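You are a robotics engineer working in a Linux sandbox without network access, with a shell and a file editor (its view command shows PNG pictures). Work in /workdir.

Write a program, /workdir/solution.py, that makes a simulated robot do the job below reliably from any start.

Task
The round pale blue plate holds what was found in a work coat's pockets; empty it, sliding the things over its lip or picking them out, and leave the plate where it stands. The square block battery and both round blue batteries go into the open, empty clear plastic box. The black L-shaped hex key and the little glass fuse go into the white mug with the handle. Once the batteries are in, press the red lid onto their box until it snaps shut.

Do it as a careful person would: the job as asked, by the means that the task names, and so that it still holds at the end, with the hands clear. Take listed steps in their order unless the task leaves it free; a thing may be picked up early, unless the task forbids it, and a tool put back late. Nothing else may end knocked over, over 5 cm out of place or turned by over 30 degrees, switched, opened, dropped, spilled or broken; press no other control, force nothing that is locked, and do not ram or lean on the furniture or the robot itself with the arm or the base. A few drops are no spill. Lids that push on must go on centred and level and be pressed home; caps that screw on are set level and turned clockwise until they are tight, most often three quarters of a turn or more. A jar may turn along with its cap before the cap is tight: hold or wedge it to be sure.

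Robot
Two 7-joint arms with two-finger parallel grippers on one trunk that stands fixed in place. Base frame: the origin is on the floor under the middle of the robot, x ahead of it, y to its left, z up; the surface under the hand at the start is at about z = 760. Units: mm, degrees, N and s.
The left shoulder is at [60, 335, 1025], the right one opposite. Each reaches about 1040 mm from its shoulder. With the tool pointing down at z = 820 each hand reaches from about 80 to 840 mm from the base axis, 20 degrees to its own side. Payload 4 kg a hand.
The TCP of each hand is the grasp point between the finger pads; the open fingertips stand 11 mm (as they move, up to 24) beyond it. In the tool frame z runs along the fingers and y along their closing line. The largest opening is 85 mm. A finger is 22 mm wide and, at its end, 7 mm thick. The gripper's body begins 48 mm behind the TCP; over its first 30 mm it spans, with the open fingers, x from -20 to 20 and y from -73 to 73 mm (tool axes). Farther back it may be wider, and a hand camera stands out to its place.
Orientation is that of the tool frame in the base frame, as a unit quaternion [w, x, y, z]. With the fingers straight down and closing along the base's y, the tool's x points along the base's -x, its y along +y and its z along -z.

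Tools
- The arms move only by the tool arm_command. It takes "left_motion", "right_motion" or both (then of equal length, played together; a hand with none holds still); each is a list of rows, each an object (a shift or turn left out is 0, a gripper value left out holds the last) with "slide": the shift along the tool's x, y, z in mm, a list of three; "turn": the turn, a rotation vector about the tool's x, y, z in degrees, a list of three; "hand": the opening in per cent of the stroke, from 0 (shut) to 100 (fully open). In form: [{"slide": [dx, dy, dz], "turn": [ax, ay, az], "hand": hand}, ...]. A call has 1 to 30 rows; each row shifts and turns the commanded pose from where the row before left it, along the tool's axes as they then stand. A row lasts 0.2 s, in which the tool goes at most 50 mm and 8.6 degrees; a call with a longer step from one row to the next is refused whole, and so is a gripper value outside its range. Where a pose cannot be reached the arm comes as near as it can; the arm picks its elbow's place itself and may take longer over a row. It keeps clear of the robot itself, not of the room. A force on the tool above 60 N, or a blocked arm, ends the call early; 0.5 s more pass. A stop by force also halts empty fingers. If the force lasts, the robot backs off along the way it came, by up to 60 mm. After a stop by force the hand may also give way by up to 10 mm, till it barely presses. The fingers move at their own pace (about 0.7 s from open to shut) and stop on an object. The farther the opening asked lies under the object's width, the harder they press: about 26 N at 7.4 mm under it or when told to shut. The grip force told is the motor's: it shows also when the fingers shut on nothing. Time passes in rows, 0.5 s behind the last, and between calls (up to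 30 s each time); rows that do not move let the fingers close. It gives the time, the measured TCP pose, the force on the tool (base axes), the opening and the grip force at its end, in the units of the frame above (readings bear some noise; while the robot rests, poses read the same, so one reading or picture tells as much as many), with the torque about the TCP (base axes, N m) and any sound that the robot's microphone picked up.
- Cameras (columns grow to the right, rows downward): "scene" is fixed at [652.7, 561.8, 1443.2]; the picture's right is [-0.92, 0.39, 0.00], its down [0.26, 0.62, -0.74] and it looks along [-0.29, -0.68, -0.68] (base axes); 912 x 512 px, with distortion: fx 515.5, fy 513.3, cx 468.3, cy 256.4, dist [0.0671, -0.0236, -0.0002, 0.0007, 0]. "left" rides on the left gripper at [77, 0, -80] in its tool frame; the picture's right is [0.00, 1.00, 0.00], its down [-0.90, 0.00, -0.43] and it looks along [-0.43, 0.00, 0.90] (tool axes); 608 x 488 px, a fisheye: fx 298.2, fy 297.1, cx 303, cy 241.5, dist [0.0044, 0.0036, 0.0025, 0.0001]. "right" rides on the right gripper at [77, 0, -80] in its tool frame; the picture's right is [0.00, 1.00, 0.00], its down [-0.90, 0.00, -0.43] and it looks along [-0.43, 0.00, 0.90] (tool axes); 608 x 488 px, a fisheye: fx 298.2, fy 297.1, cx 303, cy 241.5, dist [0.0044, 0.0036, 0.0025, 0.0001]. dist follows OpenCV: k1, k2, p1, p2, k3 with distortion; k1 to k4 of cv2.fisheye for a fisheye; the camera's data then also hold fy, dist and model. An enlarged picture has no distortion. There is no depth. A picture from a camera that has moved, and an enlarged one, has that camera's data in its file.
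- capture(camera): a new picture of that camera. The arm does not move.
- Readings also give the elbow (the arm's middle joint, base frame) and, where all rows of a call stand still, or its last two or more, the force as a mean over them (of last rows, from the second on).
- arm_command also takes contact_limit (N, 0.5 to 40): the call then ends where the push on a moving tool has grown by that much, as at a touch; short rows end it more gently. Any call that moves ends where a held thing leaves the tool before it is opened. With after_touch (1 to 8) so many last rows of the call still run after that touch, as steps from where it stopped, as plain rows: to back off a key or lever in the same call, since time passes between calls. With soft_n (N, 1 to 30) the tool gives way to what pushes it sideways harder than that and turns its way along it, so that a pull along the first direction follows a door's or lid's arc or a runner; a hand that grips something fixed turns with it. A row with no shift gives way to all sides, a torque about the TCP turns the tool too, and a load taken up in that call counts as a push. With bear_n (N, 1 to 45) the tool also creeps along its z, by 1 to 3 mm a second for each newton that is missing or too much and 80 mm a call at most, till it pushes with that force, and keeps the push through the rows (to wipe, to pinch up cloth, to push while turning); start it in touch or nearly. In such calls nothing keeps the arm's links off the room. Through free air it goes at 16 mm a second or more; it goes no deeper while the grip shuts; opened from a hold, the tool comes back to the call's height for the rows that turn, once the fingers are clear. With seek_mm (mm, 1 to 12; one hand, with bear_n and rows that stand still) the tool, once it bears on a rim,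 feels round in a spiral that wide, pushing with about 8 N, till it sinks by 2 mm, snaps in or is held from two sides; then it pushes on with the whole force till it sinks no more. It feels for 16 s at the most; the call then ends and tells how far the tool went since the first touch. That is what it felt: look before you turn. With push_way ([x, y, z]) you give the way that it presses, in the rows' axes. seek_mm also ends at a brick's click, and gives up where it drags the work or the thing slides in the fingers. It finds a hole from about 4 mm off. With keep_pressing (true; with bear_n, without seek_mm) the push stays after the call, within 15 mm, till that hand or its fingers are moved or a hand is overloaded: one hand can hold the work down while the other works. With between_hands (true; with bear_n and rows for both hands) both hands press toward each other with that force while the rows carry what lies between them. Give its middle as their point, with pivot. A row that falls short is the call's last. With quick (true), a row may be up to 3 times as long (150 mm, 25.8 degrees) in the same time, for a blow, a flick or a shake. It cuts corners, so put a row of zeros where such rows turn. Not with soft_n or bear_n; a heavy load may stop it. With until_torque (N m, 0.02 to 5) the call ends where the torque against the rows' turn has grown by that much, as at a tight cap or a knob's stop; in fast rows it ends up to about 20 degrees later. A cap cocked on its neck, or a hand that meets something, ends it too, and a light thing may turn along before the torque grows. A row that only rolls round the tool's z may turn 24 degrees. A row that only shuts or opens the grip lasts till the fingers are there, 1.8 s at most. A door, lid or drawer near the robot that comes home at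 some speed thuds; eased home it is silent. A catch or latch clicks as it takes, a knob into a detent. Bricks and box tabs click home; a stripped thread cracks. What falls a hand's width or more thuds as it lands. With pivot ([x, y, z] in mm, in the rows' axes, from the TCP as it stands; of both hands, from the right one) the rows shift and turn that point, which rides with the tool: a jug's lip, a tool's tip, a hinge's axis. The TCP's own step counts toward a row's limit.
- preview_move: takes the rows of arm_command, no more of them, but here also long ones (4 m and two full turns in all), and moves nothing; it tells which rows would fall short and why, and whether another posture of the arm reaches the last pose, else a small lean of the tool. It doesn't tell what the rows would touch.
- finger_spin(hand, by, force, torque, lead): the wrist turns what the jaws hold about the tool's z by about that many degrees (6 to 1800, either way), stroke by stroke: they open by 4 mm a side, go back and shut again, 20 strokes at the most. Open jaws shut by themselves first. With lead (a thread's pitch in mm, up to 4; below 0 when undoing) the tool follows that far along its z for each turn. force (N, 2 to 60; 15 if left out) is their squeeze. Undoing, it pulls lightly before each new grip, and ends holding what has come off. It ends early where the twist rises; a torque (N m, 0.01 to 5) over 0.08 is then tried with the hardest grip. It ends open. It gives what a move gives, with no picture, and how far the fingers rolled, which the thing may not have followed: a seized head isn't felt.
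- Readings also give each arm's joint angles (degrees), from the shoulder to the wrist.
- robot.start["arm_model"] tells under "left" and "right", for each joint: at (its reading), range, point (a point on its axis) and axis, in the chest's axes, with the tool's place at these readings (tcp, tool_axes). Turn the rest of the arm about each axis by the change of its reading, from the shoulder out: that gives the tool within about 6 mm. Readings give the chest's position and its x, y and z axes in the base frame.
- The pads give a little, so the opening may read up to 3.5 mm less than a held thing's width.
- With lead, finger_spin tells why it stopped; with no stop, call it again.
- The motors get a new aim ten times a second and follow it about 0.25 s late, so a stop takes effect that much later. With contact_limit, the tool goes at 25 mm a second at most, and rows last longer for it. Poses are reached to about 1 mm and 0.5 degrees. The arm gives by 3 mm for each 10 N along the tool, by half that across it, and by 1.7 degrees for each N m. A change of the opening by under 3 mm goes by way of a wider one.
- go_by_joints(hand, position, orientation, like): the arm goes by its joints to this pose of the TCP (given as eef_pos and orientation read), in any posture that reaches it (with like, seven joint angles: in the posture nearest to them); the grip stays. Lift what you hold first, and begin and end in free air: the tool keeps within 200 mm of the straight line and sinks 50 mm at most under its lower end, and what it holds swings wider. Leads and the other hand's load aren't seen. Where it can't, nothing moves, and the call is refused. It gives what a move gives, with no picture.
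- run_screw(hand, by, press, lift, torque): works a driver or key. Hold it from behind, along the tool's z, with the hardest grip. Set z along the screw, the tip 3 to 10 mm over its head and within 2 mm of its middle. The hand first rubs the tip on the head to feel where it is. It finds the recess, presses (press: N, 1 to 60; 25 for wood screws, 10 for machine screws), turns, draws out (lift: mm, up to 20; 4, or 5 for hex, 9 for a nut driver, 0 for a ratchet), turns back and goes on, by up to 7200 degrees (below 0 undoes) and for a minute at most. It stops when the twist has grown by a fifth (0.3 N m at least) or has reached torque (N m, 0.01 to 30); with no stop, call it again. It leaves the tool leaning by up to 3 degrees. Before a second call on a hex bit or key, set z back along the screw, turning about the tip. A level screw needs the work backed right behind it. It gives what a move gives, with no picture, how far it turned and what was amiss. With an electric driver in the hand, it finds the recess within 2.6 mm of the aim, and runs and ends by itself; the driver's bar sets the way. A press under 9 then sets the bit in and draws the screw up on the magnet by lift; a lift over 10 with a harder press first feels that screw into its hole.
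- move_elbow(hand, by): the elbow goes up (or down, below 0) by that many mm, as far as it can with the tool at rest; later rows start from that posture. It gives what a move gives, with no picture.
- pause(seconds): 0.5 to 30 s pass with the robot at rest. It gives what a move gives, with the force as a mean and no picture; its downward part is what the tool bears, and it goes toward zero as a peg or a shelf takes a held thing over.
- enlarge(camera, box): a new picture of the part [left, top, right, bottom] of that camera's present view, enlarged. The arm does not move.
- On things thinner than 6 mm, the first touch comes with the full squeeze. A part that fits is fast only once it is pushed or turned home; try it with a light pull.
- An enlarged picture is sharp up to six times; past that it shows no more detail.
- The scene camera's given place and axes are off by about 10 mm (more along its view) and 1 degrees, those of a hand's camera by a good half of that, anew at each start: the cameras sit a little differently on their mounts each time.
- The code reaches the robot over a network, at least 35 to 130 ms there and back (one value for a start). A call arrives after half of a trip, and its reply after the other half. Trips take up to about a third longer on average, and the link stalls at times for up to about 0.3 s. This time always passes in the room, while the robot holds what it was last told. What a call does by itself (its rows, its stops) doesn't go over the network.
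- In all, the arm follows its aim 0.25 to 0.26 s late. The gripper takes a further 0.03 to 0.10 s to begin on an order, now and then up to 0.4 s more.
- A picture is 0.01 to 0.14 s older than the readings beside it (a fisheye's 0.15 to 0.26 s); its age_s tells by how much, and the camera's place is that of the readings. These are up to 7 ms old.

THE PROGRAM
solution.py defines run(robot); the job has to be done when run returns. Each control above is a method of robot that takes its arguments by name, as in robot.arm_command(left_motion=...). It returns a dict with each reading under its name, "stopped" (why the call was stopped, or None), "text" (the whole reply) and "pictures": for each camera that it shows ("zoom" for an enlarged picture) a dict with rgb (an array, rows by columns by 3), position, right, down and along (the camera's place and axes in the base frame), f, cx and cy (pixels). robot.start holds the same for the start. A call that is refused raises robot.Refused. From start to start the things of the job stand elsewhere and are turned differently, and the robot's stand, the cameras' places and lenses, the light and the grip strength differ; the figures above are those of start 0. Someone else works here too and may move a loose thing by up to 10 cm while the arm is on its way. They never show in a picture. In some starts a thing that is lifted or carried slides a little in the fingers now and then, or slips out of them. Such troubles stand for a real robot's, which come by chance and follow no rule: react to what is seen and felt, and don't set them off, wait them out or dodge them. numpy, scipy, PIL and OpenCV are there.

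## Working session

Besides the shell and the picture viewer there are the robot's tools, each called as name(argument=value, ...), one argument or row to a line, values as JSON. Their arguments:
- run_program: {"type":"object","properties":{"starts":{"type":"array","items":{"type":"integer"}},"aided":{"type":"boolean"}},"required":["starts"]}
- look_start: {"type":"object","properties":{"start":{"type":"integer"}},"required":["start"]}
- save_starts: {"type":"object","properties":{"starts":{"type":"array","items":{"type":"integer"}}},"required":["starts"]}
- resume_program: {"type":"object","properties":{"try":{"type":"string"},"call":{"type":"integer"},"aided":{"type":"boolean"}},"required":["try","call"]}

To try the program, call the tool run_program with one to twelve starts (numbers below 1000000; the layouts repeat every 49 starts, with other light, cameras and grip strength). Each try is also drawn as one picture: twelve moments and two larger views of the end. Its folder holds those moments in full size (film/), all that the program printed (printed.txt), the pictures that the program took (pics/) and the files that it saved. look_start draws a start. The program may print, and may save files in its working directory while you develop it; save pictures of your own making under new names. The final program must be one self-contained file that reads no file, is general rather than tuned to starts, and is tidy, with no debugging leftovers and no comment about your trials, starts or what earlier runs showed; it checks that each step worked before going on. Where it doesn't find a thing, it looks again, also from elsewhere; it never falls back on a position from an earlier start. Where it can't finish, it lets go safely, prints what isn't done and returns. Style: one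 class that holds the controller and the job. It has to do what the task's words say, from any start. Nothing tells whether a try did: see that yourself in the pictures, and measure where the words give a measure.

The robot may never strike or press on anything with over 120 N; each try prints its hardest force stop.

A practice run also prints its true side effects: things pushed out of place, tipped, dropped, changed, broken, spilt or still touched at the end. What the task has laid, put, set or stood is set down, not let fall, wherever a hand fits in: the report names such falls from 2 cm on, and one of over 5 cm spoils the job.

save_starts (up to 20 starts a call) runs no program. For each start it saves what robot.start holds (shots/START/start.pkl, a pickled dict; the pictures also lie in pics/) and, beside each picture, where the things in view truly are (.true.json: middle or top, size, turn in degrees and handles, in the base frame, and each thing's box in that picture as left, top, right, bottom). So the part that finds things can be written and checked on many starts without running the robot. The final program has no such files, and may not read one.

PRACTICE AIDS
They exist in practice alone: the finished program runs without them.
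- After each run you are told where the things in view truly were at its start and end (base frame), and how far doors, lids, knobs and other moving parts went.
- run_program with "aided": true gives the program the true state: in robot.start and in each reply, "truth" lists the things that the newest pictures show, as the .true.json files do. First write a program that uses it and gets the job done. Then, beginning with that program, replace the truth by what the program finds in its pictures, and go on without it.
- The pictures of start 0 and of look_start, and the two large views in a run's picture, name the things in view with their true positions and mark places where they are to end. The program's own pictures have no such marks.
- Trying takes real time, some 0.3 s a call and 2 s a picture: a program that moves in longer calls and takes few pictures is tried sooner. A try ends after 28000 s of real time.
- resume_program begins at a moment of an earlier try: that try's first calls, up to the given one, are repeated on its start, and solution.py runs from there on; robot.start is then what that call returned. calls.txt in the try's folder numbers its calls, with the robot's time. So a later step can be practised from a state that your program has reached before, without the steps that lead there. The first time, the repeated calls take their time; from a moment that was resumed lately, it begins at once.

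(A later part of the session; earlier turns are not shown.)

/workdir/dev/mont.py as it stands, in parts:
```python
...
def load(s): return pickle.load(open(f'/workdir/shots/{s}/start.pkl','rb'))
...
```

View /workdir/view/m1.png

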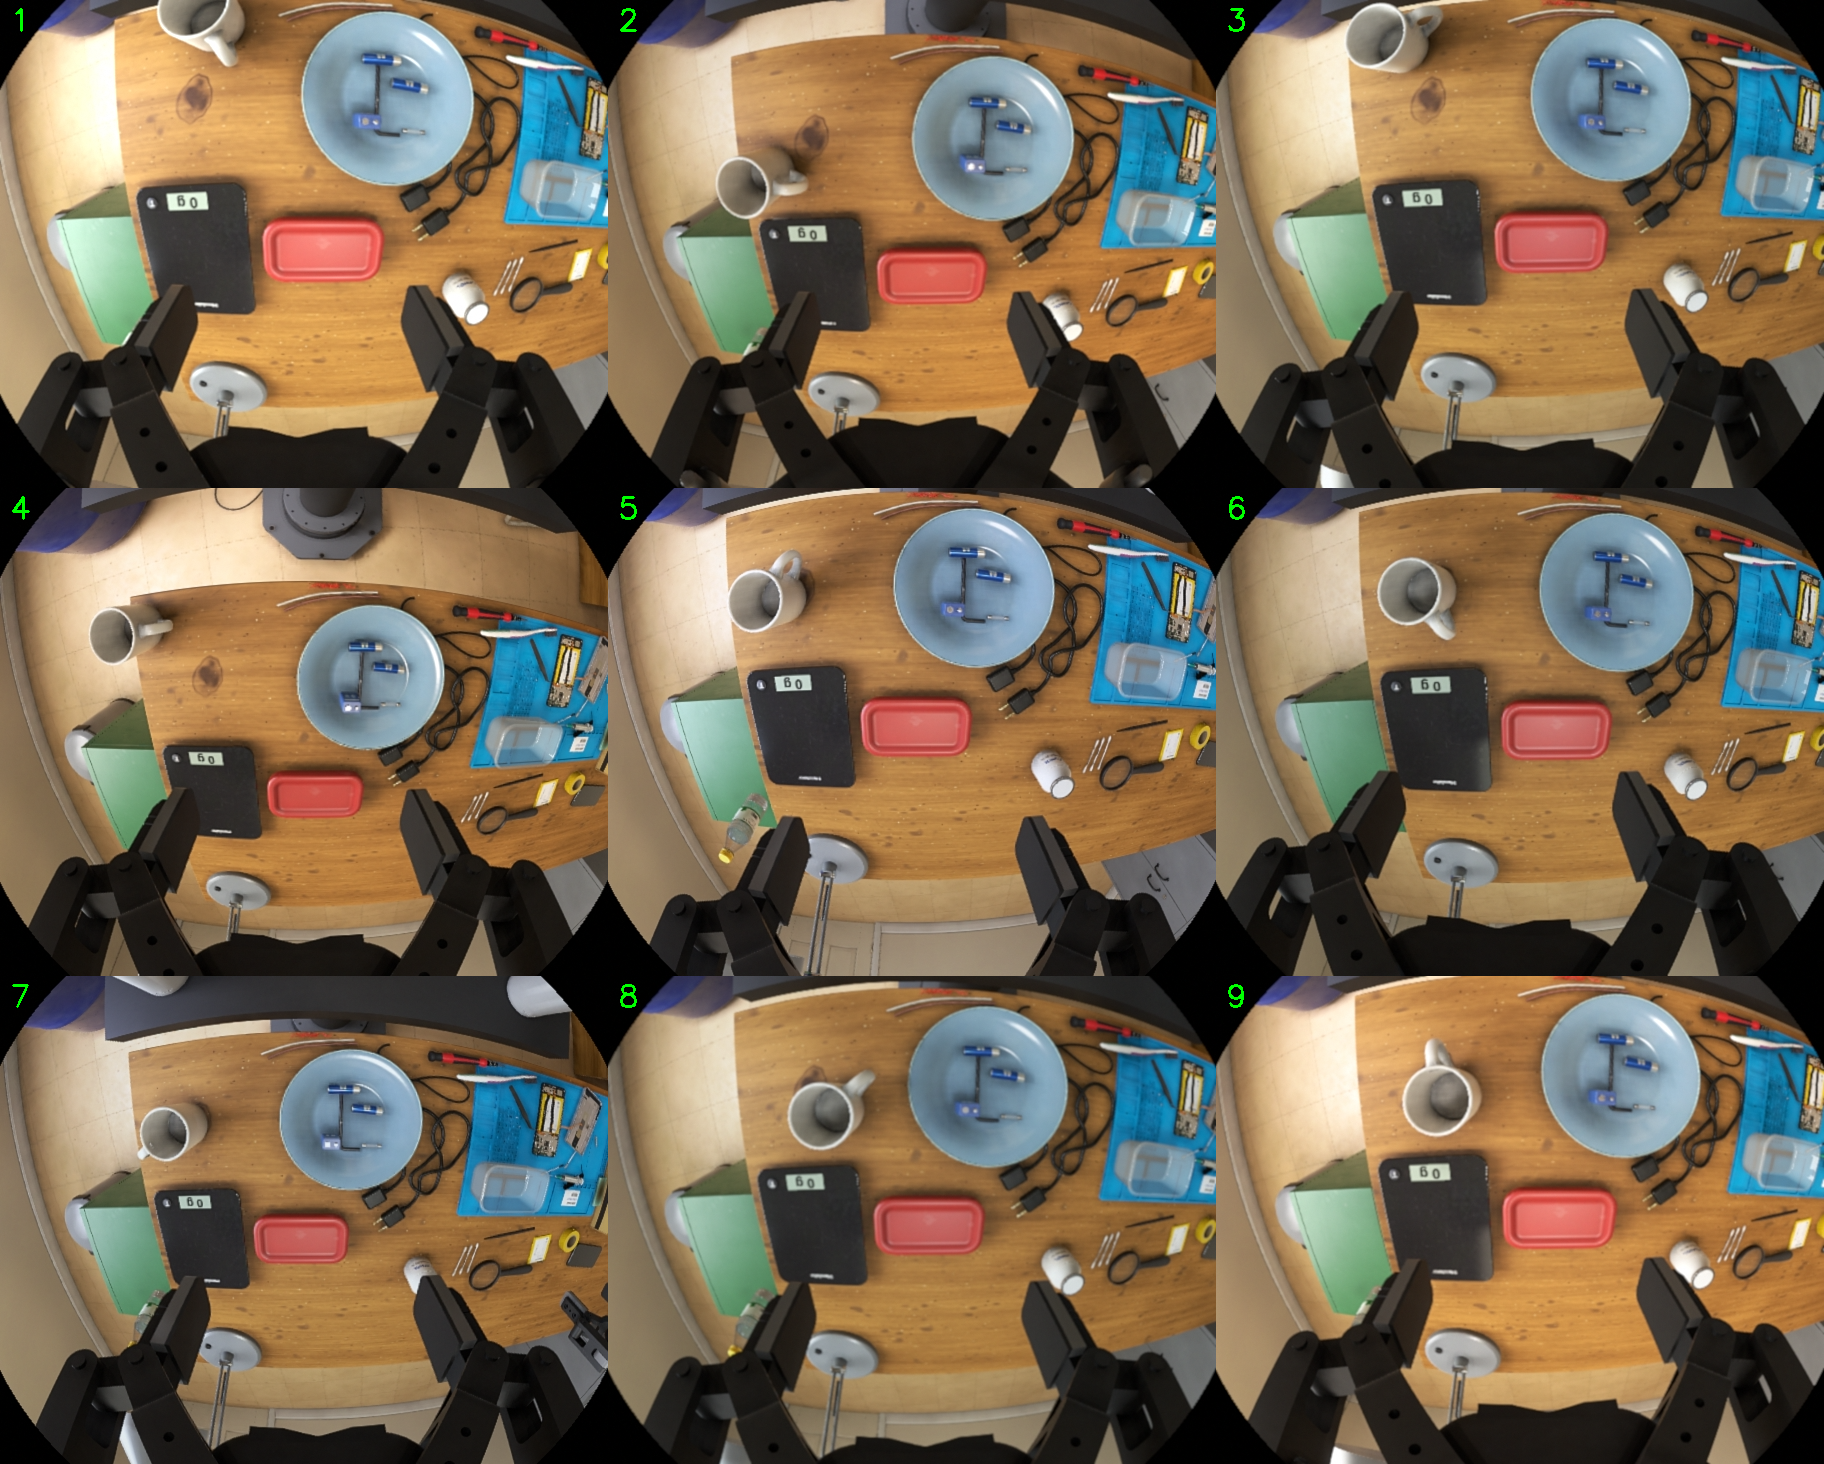

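```bash
cd /workdir; python3 - <<'E'
import json,pickle
import numpy as np
names=set()
for s in range(39):
    st=pickle.load(open(f'shots/{s}/start.pkl','rb'))
    T={}
    for c in ['scene','left','right']:
        for t in json.load(open(f'shots/{s}/pics/000_{c}.true.json'))['things']:
            T[(t['name'],tuple(t.get('centre',[])))]=t; names.add(t['name'])
    g=lambda n:[t for k,t in T.items() if k[0]==n]
    p=np.array(g('plate')[0]['centre']) if g('plate') else np.zeros(3)
    o=f"{s:2d} P{p[:2].astype(int).tolist()} "
    for n in ['food box','lid','mug','block battery','aa battery','hex key','glass fuse']:
        for t in sorted(g(n),key=lambda t:t['centre'][0]-p[0]): 
            o+=f"{n[:2]}{(np.array(t['centre'])-p)[:2].astype(int).tolist()}{int(t['yaw'])} ".replace(', ',',')
    print(o)
print(names)
for s in [0,4,7]:
  for c in ['scene','left','right']:
    print(s,c,[t['name'] for t in json.load(open(f'shots/{s}/pics/000_{c}.true.json'))['things']])
E
```

```text
 0 P[397, -68] fo[93,308]-90 li[213,-82]-90 mu[-79,-237]-30 bl[31,-35]-90 aa[-50,-14]-88 aa[-19,24]-94 he[4,-2]0 gl[42,35]-90 
 1 P[347, -18] fo[93,308]-90 li[213,-82]-90 mu[-86,-215]27 bl[32,-35]-90 aa[-50,-14]-88 aa[-19,24]-94 he[4,-2]0 gl[42,35]-90 
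 2 P[397, -18] fo[93,308]-90 li[213,-82]-90 mu[44,-305]81 bl[32,-35]-90 aa[-50,-14]-88 aa[-19,24]-94 he[4,-2]0 gl[42,35]-90 
 3 P[347, -18] fo[93,308]-90 li[213,-82]-90 mu[-93,-272]112 bl[32,-35]-90 aa[-50,-14]-88 aa[-19,24]-94 he[4,-2]0 gl[42,35]-90 
 4 P[497, 32] fo[93,308]-90 mu[-92,-341]91 bl[32,-35]-90 aa[-50,-14]-88 aa[-19,24]-94 he[4,-2]0 gl[42,35]-90 
 5 P[347, -18] fo[93,308]-90 li[213,-82]-90 mu[-8,-270]142 bl[32,-35]-90 aa[-50,-14]-88 aa[-19,24]-94 he[4,-2]0 gl[42,35]-90 
 6 P[347, -18] fo[93,308]-90 li[213,-82]-90 mu[14,-256]33 bl[32,-35]-90 aa[-50,-14]-88 aa[-19,24]-94 he[4,-2]0 gl[42,35]-90 
 7 P[0, 0] fo[440,290]-90 mu[355,-308]-60 bl[379,-53]-90 aa[297,-32]-88 aa[328,6]-94 he[351,-20]0 gl[389,17]-90 
 8 P[347, -68] fo[93,308]-90 li[213,-82]-90 mu[20,-200]130 bl[31,-35]-90 aa[-50,-14]-88 aa[-19,24]-94 he[4,-2]0 gl[42,35]-90 
 9 P[0, 0] fo[440,290]-90 li[560,-100]-90 mu[360,-251]-173 bl[379,-53]-90 aa[297,-32]-88 aa[328,6]-94 he[351,-20]0 gl[389,17]-90 
10 P[0, 0] fo[422,295]-179 li[560,-100]-90 mu[303,-271]-102 bl[379,-53]-90 aa[297,-32]-88 aa[328,8]-94 he[351,-20]0 gl[389,17]-90 
11 P[347, 32] fo[93,308]-90 li[213,-82]-90 mu[-18,-339]86 bl[32,-35]-90 aa[-50,-14]-88 aa[-19,24]-94 he[4,-2]0 gl[42,35]-90 
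12 P[547, -18] fo[108,307]-96 mu[-67,-323]-19 bl[32,-35]-90 aa[-50,-14]-88 aa[-19,24]-94 he[4,-2]0 gl[42,35]-90 
13 P[347, -18] fo[93,308]-90 li[213,-82]-90 mu[25,-242]128 bl[32,-35]-90 aa[-50,-14]-88 aa[-19,24]-94 he[4,-2]0 gl[42,35]-90 
14 P[0, 0] fo[440,240]-90 mu[264,-320]8 bl[378,-103]-90 aa[297,-82]-88 aa[328,-44]-94 he[351,-70]0 gl[389,-33]-90 
15 P[347, -18] fo[93,308]-90 li[213,-82]-90 mu[-104,-248]-105 bl[32,-35]-90 aa[-50,-14]-88 aa[-19,24]-94 he[4,-2]0 gl[42,35]-90 
16 P[0, 0] fo[455,296]171 mu[333,-325]27 bl[379,-53]-90 aa[297,-32]-88 aa[328,8]-94 he[351,-20]0 gl[389,17]-90 
17 P[347, -18] fo[93,308]-90 li[213,-82]-90 mu[23,-218]-91 bl[32,-35]-90 aa[-50,-14]-88 aa[-19,24]-94 he[4,-2]0 gl[42,35]-90 
18 P[347, -18] fo[93,308]-90 mu[-73,-266]86 bl[32,-35]-90 aa[-50,-14]-88 aa[-19,24]-94 he[4,-2]0 gl[42,35]-90 
19 P[347, -68] fo[93,308]-90 li[213,-82]-90 mu[-40,-342]-176 bl[32,-35]-90 aa[-50,-14]-88 aa[-19,24]-94 he[4,-2]0 gl[42,35]-90 
20 P[347, -18] fo[118,305]91 li[213,-82]-90 mu[37,-272]98 bl[32,-35]-90 aa[-50,-14]-88 aa[-19,26]-94 he[4,-2]0 gl[42,35]-90 
21 P[397, -18] fo[93,308]-90 mu[-7,-277]-122 bl[32,-35]-90 aa[-50,-14]-88 aa[-19,24]-94 he[4,-2]0 gl[42,35]-90 
22 P[397, 32] fo[93,308]-90 mu[-57,-233]-137 bl[32,-35]-90 aa[-50,-14]-88 aa[-19,24]-94 he[4,-2]0 gl[42,35]-90 
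23 P[347, -18] fo[93,308]-90 li[213,-82]-90 mu[30,-200]90 bl[32,-35]-90 aa[-50,-14]-88 aa[-19,24]-94 he[4,-2]0 gl[42,35]-90 
24 P[347, -18] fo[93,308]-90 mu[-24,-211]-54 bl[32,-35]-90 aa[-50,-14]-88 aa[-19,24]-94 he[4,-2]0 gl[42,35]-90 
25 P[0, 0] fo[640,290]-90 mu[470,-335]-48 bl[579,-53]-90 aa[497,-32]-88 aa[528,6]-94 he[551,-20]0 gl[589,17]-90 
26 P[347, -18] fo[93,308]-90 li[213,-82]-90 mu[-62,-311]41 bl[32,-35]-90 aa[-50,-14]-88 aa[-19,24]-94 he[4,-2]0 gl[42,35]-90 
27 P[397, -68] fo[93,308]-90 li[213,-82]-90 mu[43,-242]107 bl[31,-35]-90 aa[-50,-14]-88 aa[-19,24]-94 he[4,-2]0 gl[42,35]-90 
28 P[397, -18] fo[93,308]-90 li[213,-82]-90 mu[-70,-299]11 bl[32,-35]-90 aa[-50,-14]-88 aa[-19,24]-94 he[4,-2]0 gl[42,35]-90 
29 P[547, -18] fo[93,308]-90 mu[-32,-317]-49 bl[32,-35]-90 aa[-50,-14]-88 aa[-19,24]-94 he[4,-2]0 gl[42,35]-90 
30 P[347, -18] fo[93,308]-90 li[213,-82]-90 mu[3,-266]-157 bl[32,-35]-90 aa[-50,-14]-88 aa[-19,24]-94 he[4,-2]0 gl[42,35]-90 
31 P[0, 0] fo[490,290]-90 mu[408,-306]50 bl[429,-53]-90 aa[347,-32]-88 aa[378,6]-94 he[401,-20]0 gl[439,17]-90 
32 P[0, 0] fo[440,290]-90 mu[375,-257]-104 bl[379,-53]-90 aa[297,-32]-88 aa[328,6]-94 he[351,-20]0 gl[389,17]-90 
33 P[347, -18] fo[93,308]-90 li[213,-82]-90 mu[-75,-215]-53 bl[32,-35]-90 aa[-50,-14]-88 aa[-19,24]-94 he[4,-2]0 gl[42,35]-90 
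34 P[347, -18] fo[93,308]-90 mu[-4,-236]-167 bl[32,-35]-90 aa[-50,-14]-88 aa[-19,24]-94 he[4,-2]0 gl[42,35]-90 
35 P[397, -18] fo[93,308]-90 li[213,-82]-90 mu[-49,-196]-100 bl[32,-35]-90 aa[-50,-14]-88 aa[-19,24]-94 he[4,-2]0 gl[42,35]-90 
36 P[347, -18] fo[93,308]-90 li[213,-82]-90 mu[-86,-246]-10 bl[32,-35]-90 aa[-50,-14]-88 aa[-19,24]-94 he[4,-2]0 gl[42,35]-90 
37 P[0, 0] fo[440,290]-90 mu[342,-338]-52 bl[379,-53]-90 aa[297,-32]-88 aa[328,6]-94 he[351,-20]0 gl[389,17]-90 
38 P[0, 0] fo[440,240]-90 li[560,-150]-90 mu[343,-376]11 bl[378,-103]-90 aa[297,-82]-88 aa[328,-44]-94 he[351,-70]0 gl[389,-33]-90 
{'cross bit', 'alcohol dispenser', 'used cotton swab', 'extension lead coupler', 'screwdriver swivel cap', 'brown wire', 'opened phone', 'spudger', 'white wire', 'kitchen scale', 'thin black cable', 'screen flex cable', 'tweezer leaf', 'old toothbrush', 'block battery', 'board flex cable', 'aa battery', 'bent tweezers', 'clean cotton swab', 'flex bracket', 'lid', 'plate', 'black extension lead', 'food box', 'kitchen scale tare button', 'precision screwdriver', 'mug', 'glass fuse', 'phone battery', 'extension lead plug', 'hex key', 'red wire tangle', 'silicone repair mat'}
0 scene ['block battery', 'food box', 'aa battery', 'aa battery', 'glass fuse', 'mug', 'hex key', 'plate', 'brown wire', 'white wire', 'black extension lead', 'red wire tangle', 'old toothbrush', 'tweezer leaf', 'lid', 'cross bit']
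0 left ['block battery', 'food box', 'aa battery', 'aa battery', 'glass fuse', 'mug', 'hex key', 'plate', 'brown wire', 'white wire', 'black extension lead', 'red wire tangle', 'old toothbrush', 'tweezer leaf', 'lid', 'cross bit']
0 right ['block battery', 'food box', 'aa battery', 'aa battery', 'glass fuse', 'mug', 'hex key', 'plate', 'brown wire', 'white wire', 'black extension lead', 'red wire tangle', 'old toothbrush', 'tweezer leaf', 'lid', 'cross bit']
4 scene ['block battery', 'food box', 'aa battery', 'aa battery', 'glass fuse', 'mug', 'hex key', 'cross bit', 'precision screwdriver', 'old toothbrush', 'screwdriver swivel cap', 'plate', 'thin black cable', 'tweezer leaf', 'brown wire', 'white wire']
4 left ['block battery', 'food box', 'aa battery', 'aa battery', 'glass fuse', 'mug', 'hex key', 'cross bit', 'precision screwdriver', 'old toothbrush', 'screwdriver swivel cap', 'plate', 'thin black cable', 'tweezer leaf', 'brown wire', 'white wire']
4 right ['block battery', 'food box', 'aa battery', 'aa battery', 'glass fuse', 'mug', 'hex key', 'cross bit', 'precision screwdriver', 'old toothbrush', 'screwdriver swivel cap', 'plate', 'thin black cable', 'tweezer leaf', 'brown wire', 'white wire']
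7 scene ['block battery', 'food box', 'aa battery', 'aa battery', 'glass fuse', 'mug', 'hex key', 'alcohol dispenser', 'spudger', 'clean cotton swab', 'clean cotton swab', 'black extension lead', 'clean cotton swab', 'extension lead plug', 'flex bracket', 'tweezer leaf']
7 left ['block battery', 'food box', 'aa battery', 'aa battery', 'glass fuse', 'mug', 'hex key', 'alcohol dispenser', 'spudger', 'clean cotton swab', 'clean cotton swab', 'black extension lead', 'clean cotton swab', 'extension lead plug', 'flex bracket', 'tweezer leaf']
7 right ['block battery', 'food box', 'aa battery', 'aa battery', 'glass fuse', 'mug', 'hex key', 'alcohol dispenser', 'spudger', 'clean cotton swab', 'clean cotton swab', 'black extension lead', 'clean cotton swab', 'extension lead plug', 'flex bracket', 'tweezer leaf']
```

```bash
cd /workdir; cat > dev/base.py <<'E'
import numpy as np, cv2, pickle, os, sys
from scipy.spatial.transform import Rotation as Rot
np.set_printoptions(precision=1, suppress=True)
DOWN = np.diag([-1.0, 1.0, -1.0])
def rz(d): return Rot.from_euler('z', d, degrees=True).as_matrix()
def ry(d): return Rot.from_euler('y', d, degrees=True).as_matrix()
def rx(d): return Rot.from_euler('x', d, degrees=True).as_matrix()
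def down(yaw=0, pitch=0): return rz(yaw) @ ry(pitch) @ DOWN
class Dev:
    def __init__(s, robot):
        s.r = robot; s.last = robot.start; s.n = 0; s.truth = robot.start.get('truth'); s.log=[]
    def note(s, rep):
        s.last = {**s.last, **rep}; 
        if rep.get('truth'): s.truth = rep['truth']
        return rep
    def pose(s, h):
        q = s.last[h + '_orientation']
        return np.array(s.last[h + '_eef_pos'], float), Rot.from_quat([*q[1:], q[0]]).as_matrix()
    def rows(s, h, p, R, step=45, turn=8, hand=None):
        p0, R0 = s.pose(h)
        R = R0 if R is None else R
        rv = Rot.from_matrix(R0.T @ R).as_rotvec(degrees=True)
        n = max(1, int(np.ceil(max(np.linalg.norm(p - p0) / step, np.linalg.norm(rv) / turn))))
        out = []; Rc = R0
        for i in range(n):
            row = {'slide': (Rc.T @ (p - p0) / n).tolist(), 'turn': (rv / n).tolist()}
            if hand is not None: row['hand'] = float(hand)
            out.append(row); Rc = Rc @ Rot.from_rotvec(rv / n, degrees=True).as_matrix()
        return out
    def cmd(s, h, rows, **k):
        rep = s.note(s.r.arm_command(**{h + '_motion': rows}, **k))
        return rep
    def go(s, h, p, R=None, step=45, turn=8, hand=None, say=True, **k):
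        p = np.array(p, float)
        rows = s.rows(h, p, R, step, turn, hand)
        for i in range(0, len(rows), 30):
            rep = s.cmd(h, rows[i:i + 30], **k)
            if rep['stopped']: break
        if say: s.say(h, 'go %s' % p, rep, R)
        return rep
    def say(s, h, tag, rep, R=None):
        p, Rn = s.pose(h)
        e = '' if R is None else 'rerr %.1f' % np.degrees(Rot.from_matrix(Rn.T @ R).magnitude())
        print(h[0], tag, '->', p, e, 'F', rep.get(h + '_wrist_force'), 'w', rep.get(h + '_width'), 'g', rep.get(h + '_gripper_force'), 't', rep.get('time_s'), rep.get('stopped') or '', rep.get('sound', ''))
    def grip(s, h, mm):
        rep = s.cmd(h, [{'hand': float(np.clip(mm / 85 * 100, 0, 100))}]); s.say(h, 'grip %.1f' % mm, rep); return rep
    def pic(s, cam, name=None, box=None):
        rep = s.note(s.r.capture(camera=cam) if box is None else s.r.enlarge(camera=cam, box=box))
        p = dict(rep['pictures']['zoom' if box is not None else cam])
        if name:
            p['truth'] = rep.get('truth'); p['read'] = {k: v for k, v in s.last.items() if k not in ('pictures', 'text', 'truth')}
            pickle.dump(p, open(name + '.pkl', 'wb')); cv2.imwrite(name + '.png', p['rgb'][:, :, ::-1])
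        return p
    def thing(s, name):
        t = s.truth['things'] if isinstance(s.truth, dict) else s.truth
        return [x for x in t if x['name'] == name]
E
cat > dev/e1.py <<'E'
def run(robot):
    d = Dev(robot)
    print(os.getcwd(), os.path.exists('/workdir/dev/base.py'), sys.version, os.cpu_count())
    print(type(d.truth), [m for m in dir(robot) if not m.startswith('_')])
    lid = np.array([610,-150,787.]); box=np.array([490,240,827.]); mug=np.array([303,-296,855.]); pl=np.array([397,-68,765.])
    rep=d.go('right', pl+[0,0,130], down(0)); print(rep['text']); print(rep.keys(), rep['pictures'].keys())
    d.pic('right','plate1'); p=d.pic('right','plate1z',[153,20,453,260]); print({k:(v if k!='rgb' else v.shape) for k,v in p.items() if k not in('truth','read')})
    print(d.last['text'])
    d.go('right', pl+[75,0,130], down(0,25.6))
    d.pic('right','plate2'); d.pic('right','plate2z',[203,160,403,320])
    d.go('right', lid+[0,0,150], down(0)); d.pic('right','lid1')
    d.go('right', lid+[-20,0,70], down(0)); d.pic('right','lid2')
    d.go('right', lid+[-110,0,90], down(0,-25)); d.pic('right','lid3')
    d.go('right', lid+[-110,0,200], down(0))
    d.go('right', mug+[40,0,110], down(0)); d.pic('right','mug1')
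    d.go('left', box+[30,0,130], down(0)); d.pic('left','box1')
    d.go('left', box+[0,0,60], down(0)); d.pic('left','box2')
    d.pic('scene','sc_lid',[290,230,400,330])
    d.pic('scene','sc_box',[420,330,570,500])
    d.grip('right',6); d.pic('scene','sc_closed'); d.pic('right','closed')
E
cat dev/base.py dev/e1.py > solution.py
```

```text
(no output)
```

run_program(
  starts=[0],
  aided=true,
)

```text
start 0: the program ran to its end; ended at 17 s after 24 calls; force stops 0; side effects: none; picture: runs/003_start0/film.png
truly, at the start (base frame, mm): block battery middle [428.0, -103.0, 788.0], turned -90.0 degrees; food box middle [490.0, 240.0, 797.0], turned -90.0 degrees; aa battery middle [378.0, -44.0, 771.0], turned -94.0 degrees; aa battery middle [347.0, -82.0, 772.0], turned -88.0 degrees; glass fuse middle [439.0, -33.0, 767.0], turned -90.0 degrees; mug middle [318.0, -305.0, 807.0], turned -30.0 degrees; hex key middle [401.0, -70.0, 767.0], turned 0.0 degrees; plate middle [397.0, -68.0, 774.0], turned -90.0 degrees; brown wire middle [279.0, -131.0, 762.0]; white wire middle [272.0, -138.0, 762.0]; black extension lead middle [451.0, 72.0, 765.0]; red wire tangle middle [258.0, -132.0, 762.0], turned -89.0 degrees; old toothbrush middle [298.0, 201.0, 771.0], turned -79.0 degrees; tweezer leaf middle [340.0, 261.0, 767.0], turned to 3.2 degrees (shut 3.0, open 0.0); lid middle [610.0, -150.0, 778.0], turned -90.0 degrees; cross bit middle [274.0, 192.0, 775.0], turned 10.0 degrees
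truly, at the end (base frame, mm): block battery middle [428.0, -103.0, 788.0], turned -90.0 degrees; food box middle [490.0, 240.0, 797.0], turned -90.0 degrees; aa battery middle [378.0, -44.0, 771.0], turned -94.0 degrees; aa battery middle [347.0, -82.0, 772.0], turned -88.0 degrees; glass fuse middle [439.0, -33.0, 767.0], turned -90.0 degrees; mug middle [318.0, -305.0, 807.0], turned -30.0 degrees; hex key middle [401.0, -70.0, 767.0], turned 0.0 degrees; tiny screw middle [381.0, 267.0, 763.0], turned -30.0 degrees; tiny screw middle [364.0, 240.0, 763.0], turned -60.0 degrees; tiny screw middle [364.0, 258.0, 763.0], turned -90.0 degrees; flex bracket screw middle [389.0, 340.0, 769.0], turned -90.0 degrees; flex bracket middle [386.0, 338.0, 770.0], turned -90.0 degrees; shield screw middle [411.0, 361.0, 768.0], turned -90.0 degrees; spudger middle [614.0, 312.0, 762.0], turned -81.0 degrees; tweezer leaf middle [340.0, 261.0, 767.0], turned to 3.2 degrees (shut 3.0, open 0.0); used cotton swab middle [459.0, 387.0, 765.0], turned -69.0 degrees
truly, parts that move: tweezer leaf turns from 3 (shut) to 0 (open) degrees: 3.2 at the start, 3.2 to 3.2 on the way, 3.2 at the end; screwdriver swivel cap turns from 0 (shut) to 360 (open) degrees: 0 at the start, 0 to 0 on the way, 0 at the end; kitchen scale tare button slides from 0 (shut) to 2 (open) mm: -0 at the start, -0 to -0 on the way, -0 at the end
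g  5 2026, 12:25:43) [GCC 15.3.0] 2
<class 'list'> ['Refused', 'start']
r go [397. -68. 895.] -> [393.7 -69.  895.2] rerr 0.2 F [0.1, 1.1, 0.2] w 85.3 g 0.1 t 2.0  
time_s: 2.0
left_eef_pos: [427.4, 169.5, 1149.8]
left_orientation: [0.0, 0.0, 1.0, 0.0]
left_wrist_force: [0.1, -0.4, 0.1]
left_torque: [-0.03, 0.0, 0.02]
left_width: 85.2
left_gripper_force: 0.0
left_joint angles: [3.1, 14.0, -28.0, 73.1, 6.5, 94.5, 150.2]
left_elbow: [158.1, 331.0, 1435.0]
right_eef_pos: [393.7, -69.0, 895.2]
right_orientation: [-0.001, 0.0, 1.0, -0.001]
right_wrist_force: [0.1, 1.1, 0.2]
right_torque: [-0.02, -0.02, 0.0]
right_width: 85.3
right_gripper_force: 0.1
right_joint angles: [0.7, 39.1, -58.7, 102.5, 38.1, 60.9, 106.3]
right_elbow: [321.1, -336.9, 1357.2]
right joints allow a turn about the tool's z of: [360.0, -90.0]
chest position: [0.1, 0.1, 1024.8]
chest axes: [[1.0, 0.0, 0.0], [0.0, 1.0, 0.0], [0.0, 0.0, 1.0]]
dict_keys(['stopped', 'text', 'time_s', 'left_eef_pos', 'left_orientation', 'left_wrist_force', 'left_torque', 'left_width', 'left_gripper_force', 'left_joint angles', 'left_elbow', 'right_eef_pos', 'right_orientation', 'right_wrist_force', 'right_torque', 'right_width', 'right_gripper_force', 'right_joint angles', 'right_elbow', "right joints allow a turn about the tool's z of", 'chest position', 'chest axes', 'truth', 'pictures']) dict_keys([])
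{'position': array([317.5, -69.3, 974.6]), 'right': array([-0.,  1., -0.]), 'down': array([0.9, 0. , 0.4]), 'along': array([ 0.4, -0. , -0.9]), 'f': 437.6, 'cx': 303.8, 'cy': 514.3, 'age_s': 0.222, 'rgb': (608, 608, 3)}
1.47 times; it has an f, cx and cy of its own
r go [472. -68. 895.] -> [474.8 -67.2 894. ] rerr 0.6 F [0.4, 0.0, 0.2] w 85.3 g 0.0 t 3.6  
r go [ 610. -150.  937.] -> [ 610.7 -146.8  939. ] rerr 0.5 F [-0.4, 0.6, -0.8] w 85.3 g 0.1 t 5.6  
r go [ 590. -150.  857.] -> [ 589.5 -152.1  856.4] rerr 0.2 F [0.2, -0.2, -0.4] w 85.3 g 0.0 t 6.7  
r go [ 500. -150.  877.] -> [ 500.2 -150.3  876.6] rerr 0.1 F [-0.4, 0.1, -0.6] w 85.3 g 0.1 t 8.3  
r go [ 500. -150.  987.] -> [ 498.  -150.3  990.6] rerr 0.3 F [0.0, 0.1, 1.0] w 85.3 g 0.0 t 9.9  
r go [ 343. -296.  965.] -> [ 345.7 -295.   964.4] rerr 0.3 F [-1.2, -0.4, 0.0] w 85.3 g 0.0 t 11.6  
l go [520. 240. 957.] -> [520.  240.5 958.3] rerr 0.2 F [-0.4, 0.6, -0.4] w 85.2 g 0.0 t 13.4  
l go [490. 240. 887.] -> [490.4 239.  885.6] rerr 0.0 F [-0.9, 0.4, 0.4] w 85.2 g 0.2 t 14.5  
r grip 6.0 -> [ 345.9 -294.5  964.5]  F [0.8, 0.1, 0.0] w 5.3 g 0.0 t 16.3
```

```bash
cd /workdir; ls runs/003_start0 runs/003_start0/pics; head -c 300 runs/003_start0/printed.txt; head runs/003_start0/calls.txt
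cat > dev/tile.py <<'E'
import sys,cv2,numpy as np
out=sys.argv[1]; n=int(sys.argv[2]); H=int(sys.argv[3]); ims=[]
for f in sys.argv[4:]:
    im=cv2.imread(f); k=H/im.shape[0]; im=cv2.resize(im,None,fx=k,fy=k,interpolation=cv2.INTER_AREA if k<1 else cv2.INTER_CUBIC)[:H]
    cv2.putText(im,'/'.join(f.split('/')[-2:])[-30:],(4,14),0,0.5,(0,255,0),1); ims.append(im)
rows=[np.hstack(ims[i:i+n]) for i in range(0,len(ims),n)]
W=max(r.shape[1] for r in rows)
cv2.imwrite(out,np.vstack([np.pad(r,((0,0),(0,W-r.shape[1]),(0,0))) for r in rows]))
E
cd runs/003_start0; python3 ../../dev/tile.py ../../view/a.png 3 488 plate1.png plate2.png plate2z.png lid1.png lid2.png lid3.png mug1.png box1.png box2.png;  python3 ../../dev/tile.py ../../view/b.png 2 512 sc_lid.png sc_box.png sc_closed.png closed.png
```

```text
runs/003_start0:
box1.pkl
box1.png
box2.pkl
box2.png
calls.txt
closed.pkl
closed.png
film
film.png
lid1.pkl
lid1.png
lid2.pkl
lid2.png
lid3.pkl
lid3.png
mug1.pkl
mug1.png
pics
plate1.pkl
plate1.png
plate1z.pkl
plate1z.png
plate2.pkl
plate2.png
plate2z.pkl
plate2z.png
printed.txt
sc_box.pkl
sc_box.png
sc_closed.pkl
sc_closed.png
sc_lid.pkl
sc_lid.png
solution.py

runs/003_start0/pics:
000_left.json
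000_left.png
000_right.json
000_right.png
000_scene.json
000_scene.png
002_right.json
002_right.png
003_zoom.json
003_zoom.png
005_right.json
005_right.png
006_zoom.json
006_zoom.png
009_right.json
009_right.png
011_right.json
011_right.png
013_right.json
013_right.png
017_right.json
017_right.png
019_left.json
019_left.png
021_left.json
021_left.png
022_zoom.json
022_zoom.png
023_zoom.json
023_zoom.png
025_scene.json
025_scene.png
026_right.json
026_right.png
/workdir/runs/003_start0 True 3.13.15 (main, Aug  5 2026, 12:25:43) [GCC 15.3.0] 2
<class 'list'> ['Refused', 'start']
r go [397. -68. 895.] -> [393.7 -69.  895.2] rerr 0.2 F [0.1, 1.1, 0.2] w 85.3 g 0.1 t 2.0  
time_s: 2.0
left_eef_pos: [427.4, 169.5, 1149.8]
left_orientation: [0.0, 0.0, 1.0, 0.0]
1 2.0 s arm_command
2 2.1 s capture
3 2.2 s enlarge
4 3.6 s arm_command
5 3.7 s capture
6 3.8 s enlarge
7 5.6 s arm_command
8 5.7 s capture
9 6.7 s arm_command
10 6.8 s capture
```

View /workdir/view/a.png

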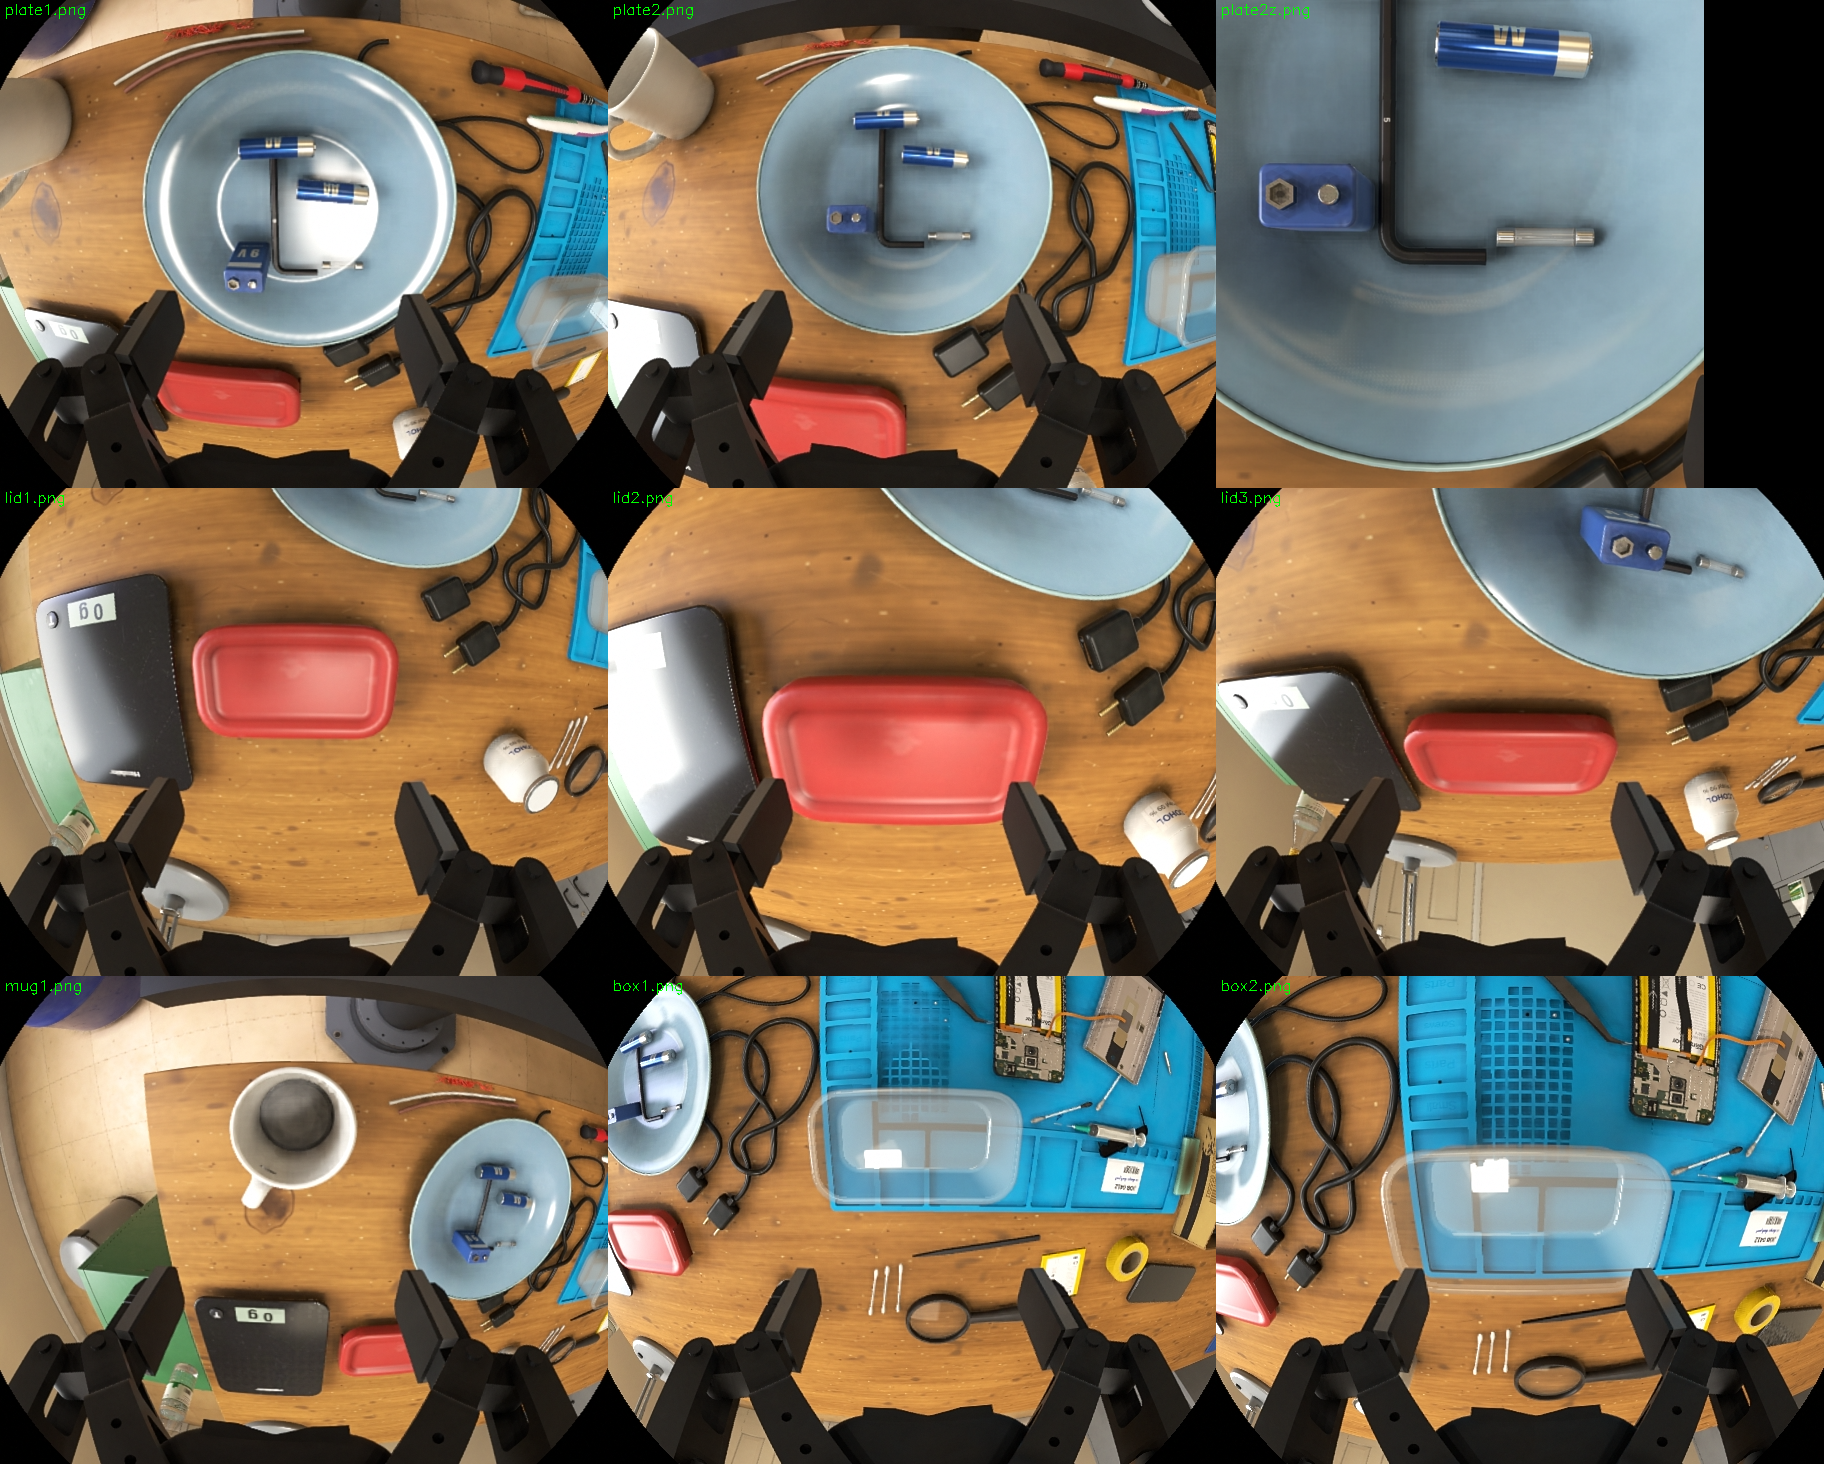

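View /workdir/view/b.png

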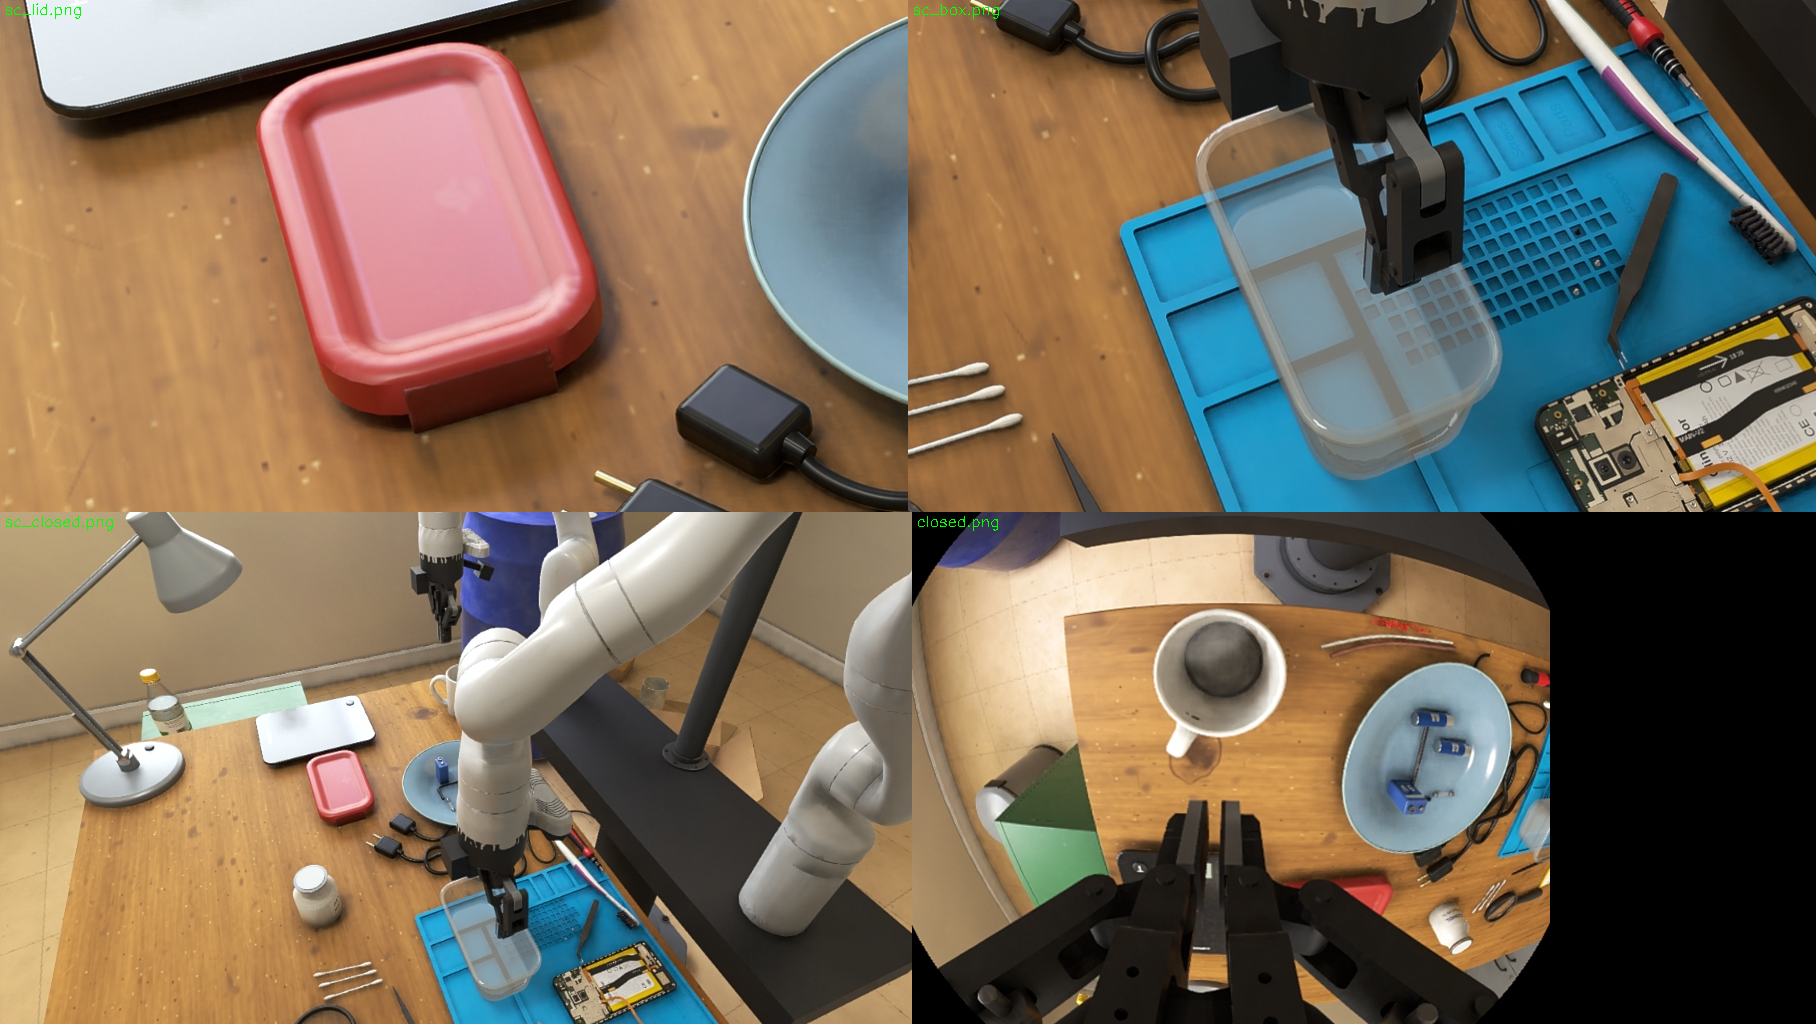

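```bash
cd /workdir; cat > dev/e2.py <<'E'
def run(robot):
    d = Dev(robot)
    lid = np.array([610,-150,787.]); box=np.array([490,240,827.]); mug=np.array([303,-296,855.]); pl=np.array([397,-68,765.])
    h='right'
    d.go(h, [500,-150,1000], down(0), hand=0)
    for i in range(4): d.say(h,'pause',d.note(robot.pause(seconds=0.5)))
    d.go(h, [400,-150,950], down(0))
    d.say(h,'zero row',d.cmd(h,[{}]))
    for i in range(2): d.say(h,'pause',d.note(robot.pause(seconds=0.5)))
    d.go(h, [500,-150,1000], down(0),step=15)
    for i in range(2): d.say(h,'pause',d.note(robot.pause(seconds=0.5)))
    def probe(x,y,z0,z1,yaw,tag,lim=2):
        d.go(h,[x,y,z0],down(yaw),say=False); d.note(robot.pause(seconds=0.5)); d.go(h,[x,y,z0],down(yaw),say=False)
        rep=d.go(h,[x,y,z1],down(yaw),step=2,contact_limit=lim,say=False); d.say(h,tag,rep)
        d.go(h,[x,y,z0],down(yaw),say=False)
    d.go(h,[500,-220,850],down(0))
    probe(500,-220,800,775,0,'table')
    d.go(h,[500,-220,850],down(-90)); d.go(h,[610,-150,850],down(-90))
    for x in [610,586,582,579,576,573,570,565,560,557]:
        probe(x,-150,820,790,-90,'lid %d'%x)
    d.go(h,[500,-150,880],down(0))
    d.go(h,[397,-110,880],down(0))
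    for y in [-113,-123,-133,-143,-153,-163,-173]:
        probe(390,y,820,780,0,'plate %d'%y)
    d.go(h,[397,-130,930],down(0)); d.grip(h,6)
    d.go(h,[303,-296,930],down(0))
    probe(303,-296,870,780,0,'mug')
    d.go(h,[303,-296,930],down(0))
    h='left'
    d.go(h,[490,240,880],down(0),hand=0)
    probe(490,240,830,780,0,'box floor')
    d.go(h,[490,240,880],down(0))
    probe(490,240+79,870,840,0,'box rim')
    # side views of the gripper
    d.go('right',[450,-100,1000],down(0))
    d.go('left',[450,200,1000],down(0),hand=100)
    d.pic('scene','sc')
E
cat dev/base.py dev/e2.py > solution.py
```

```text
(no output)
```

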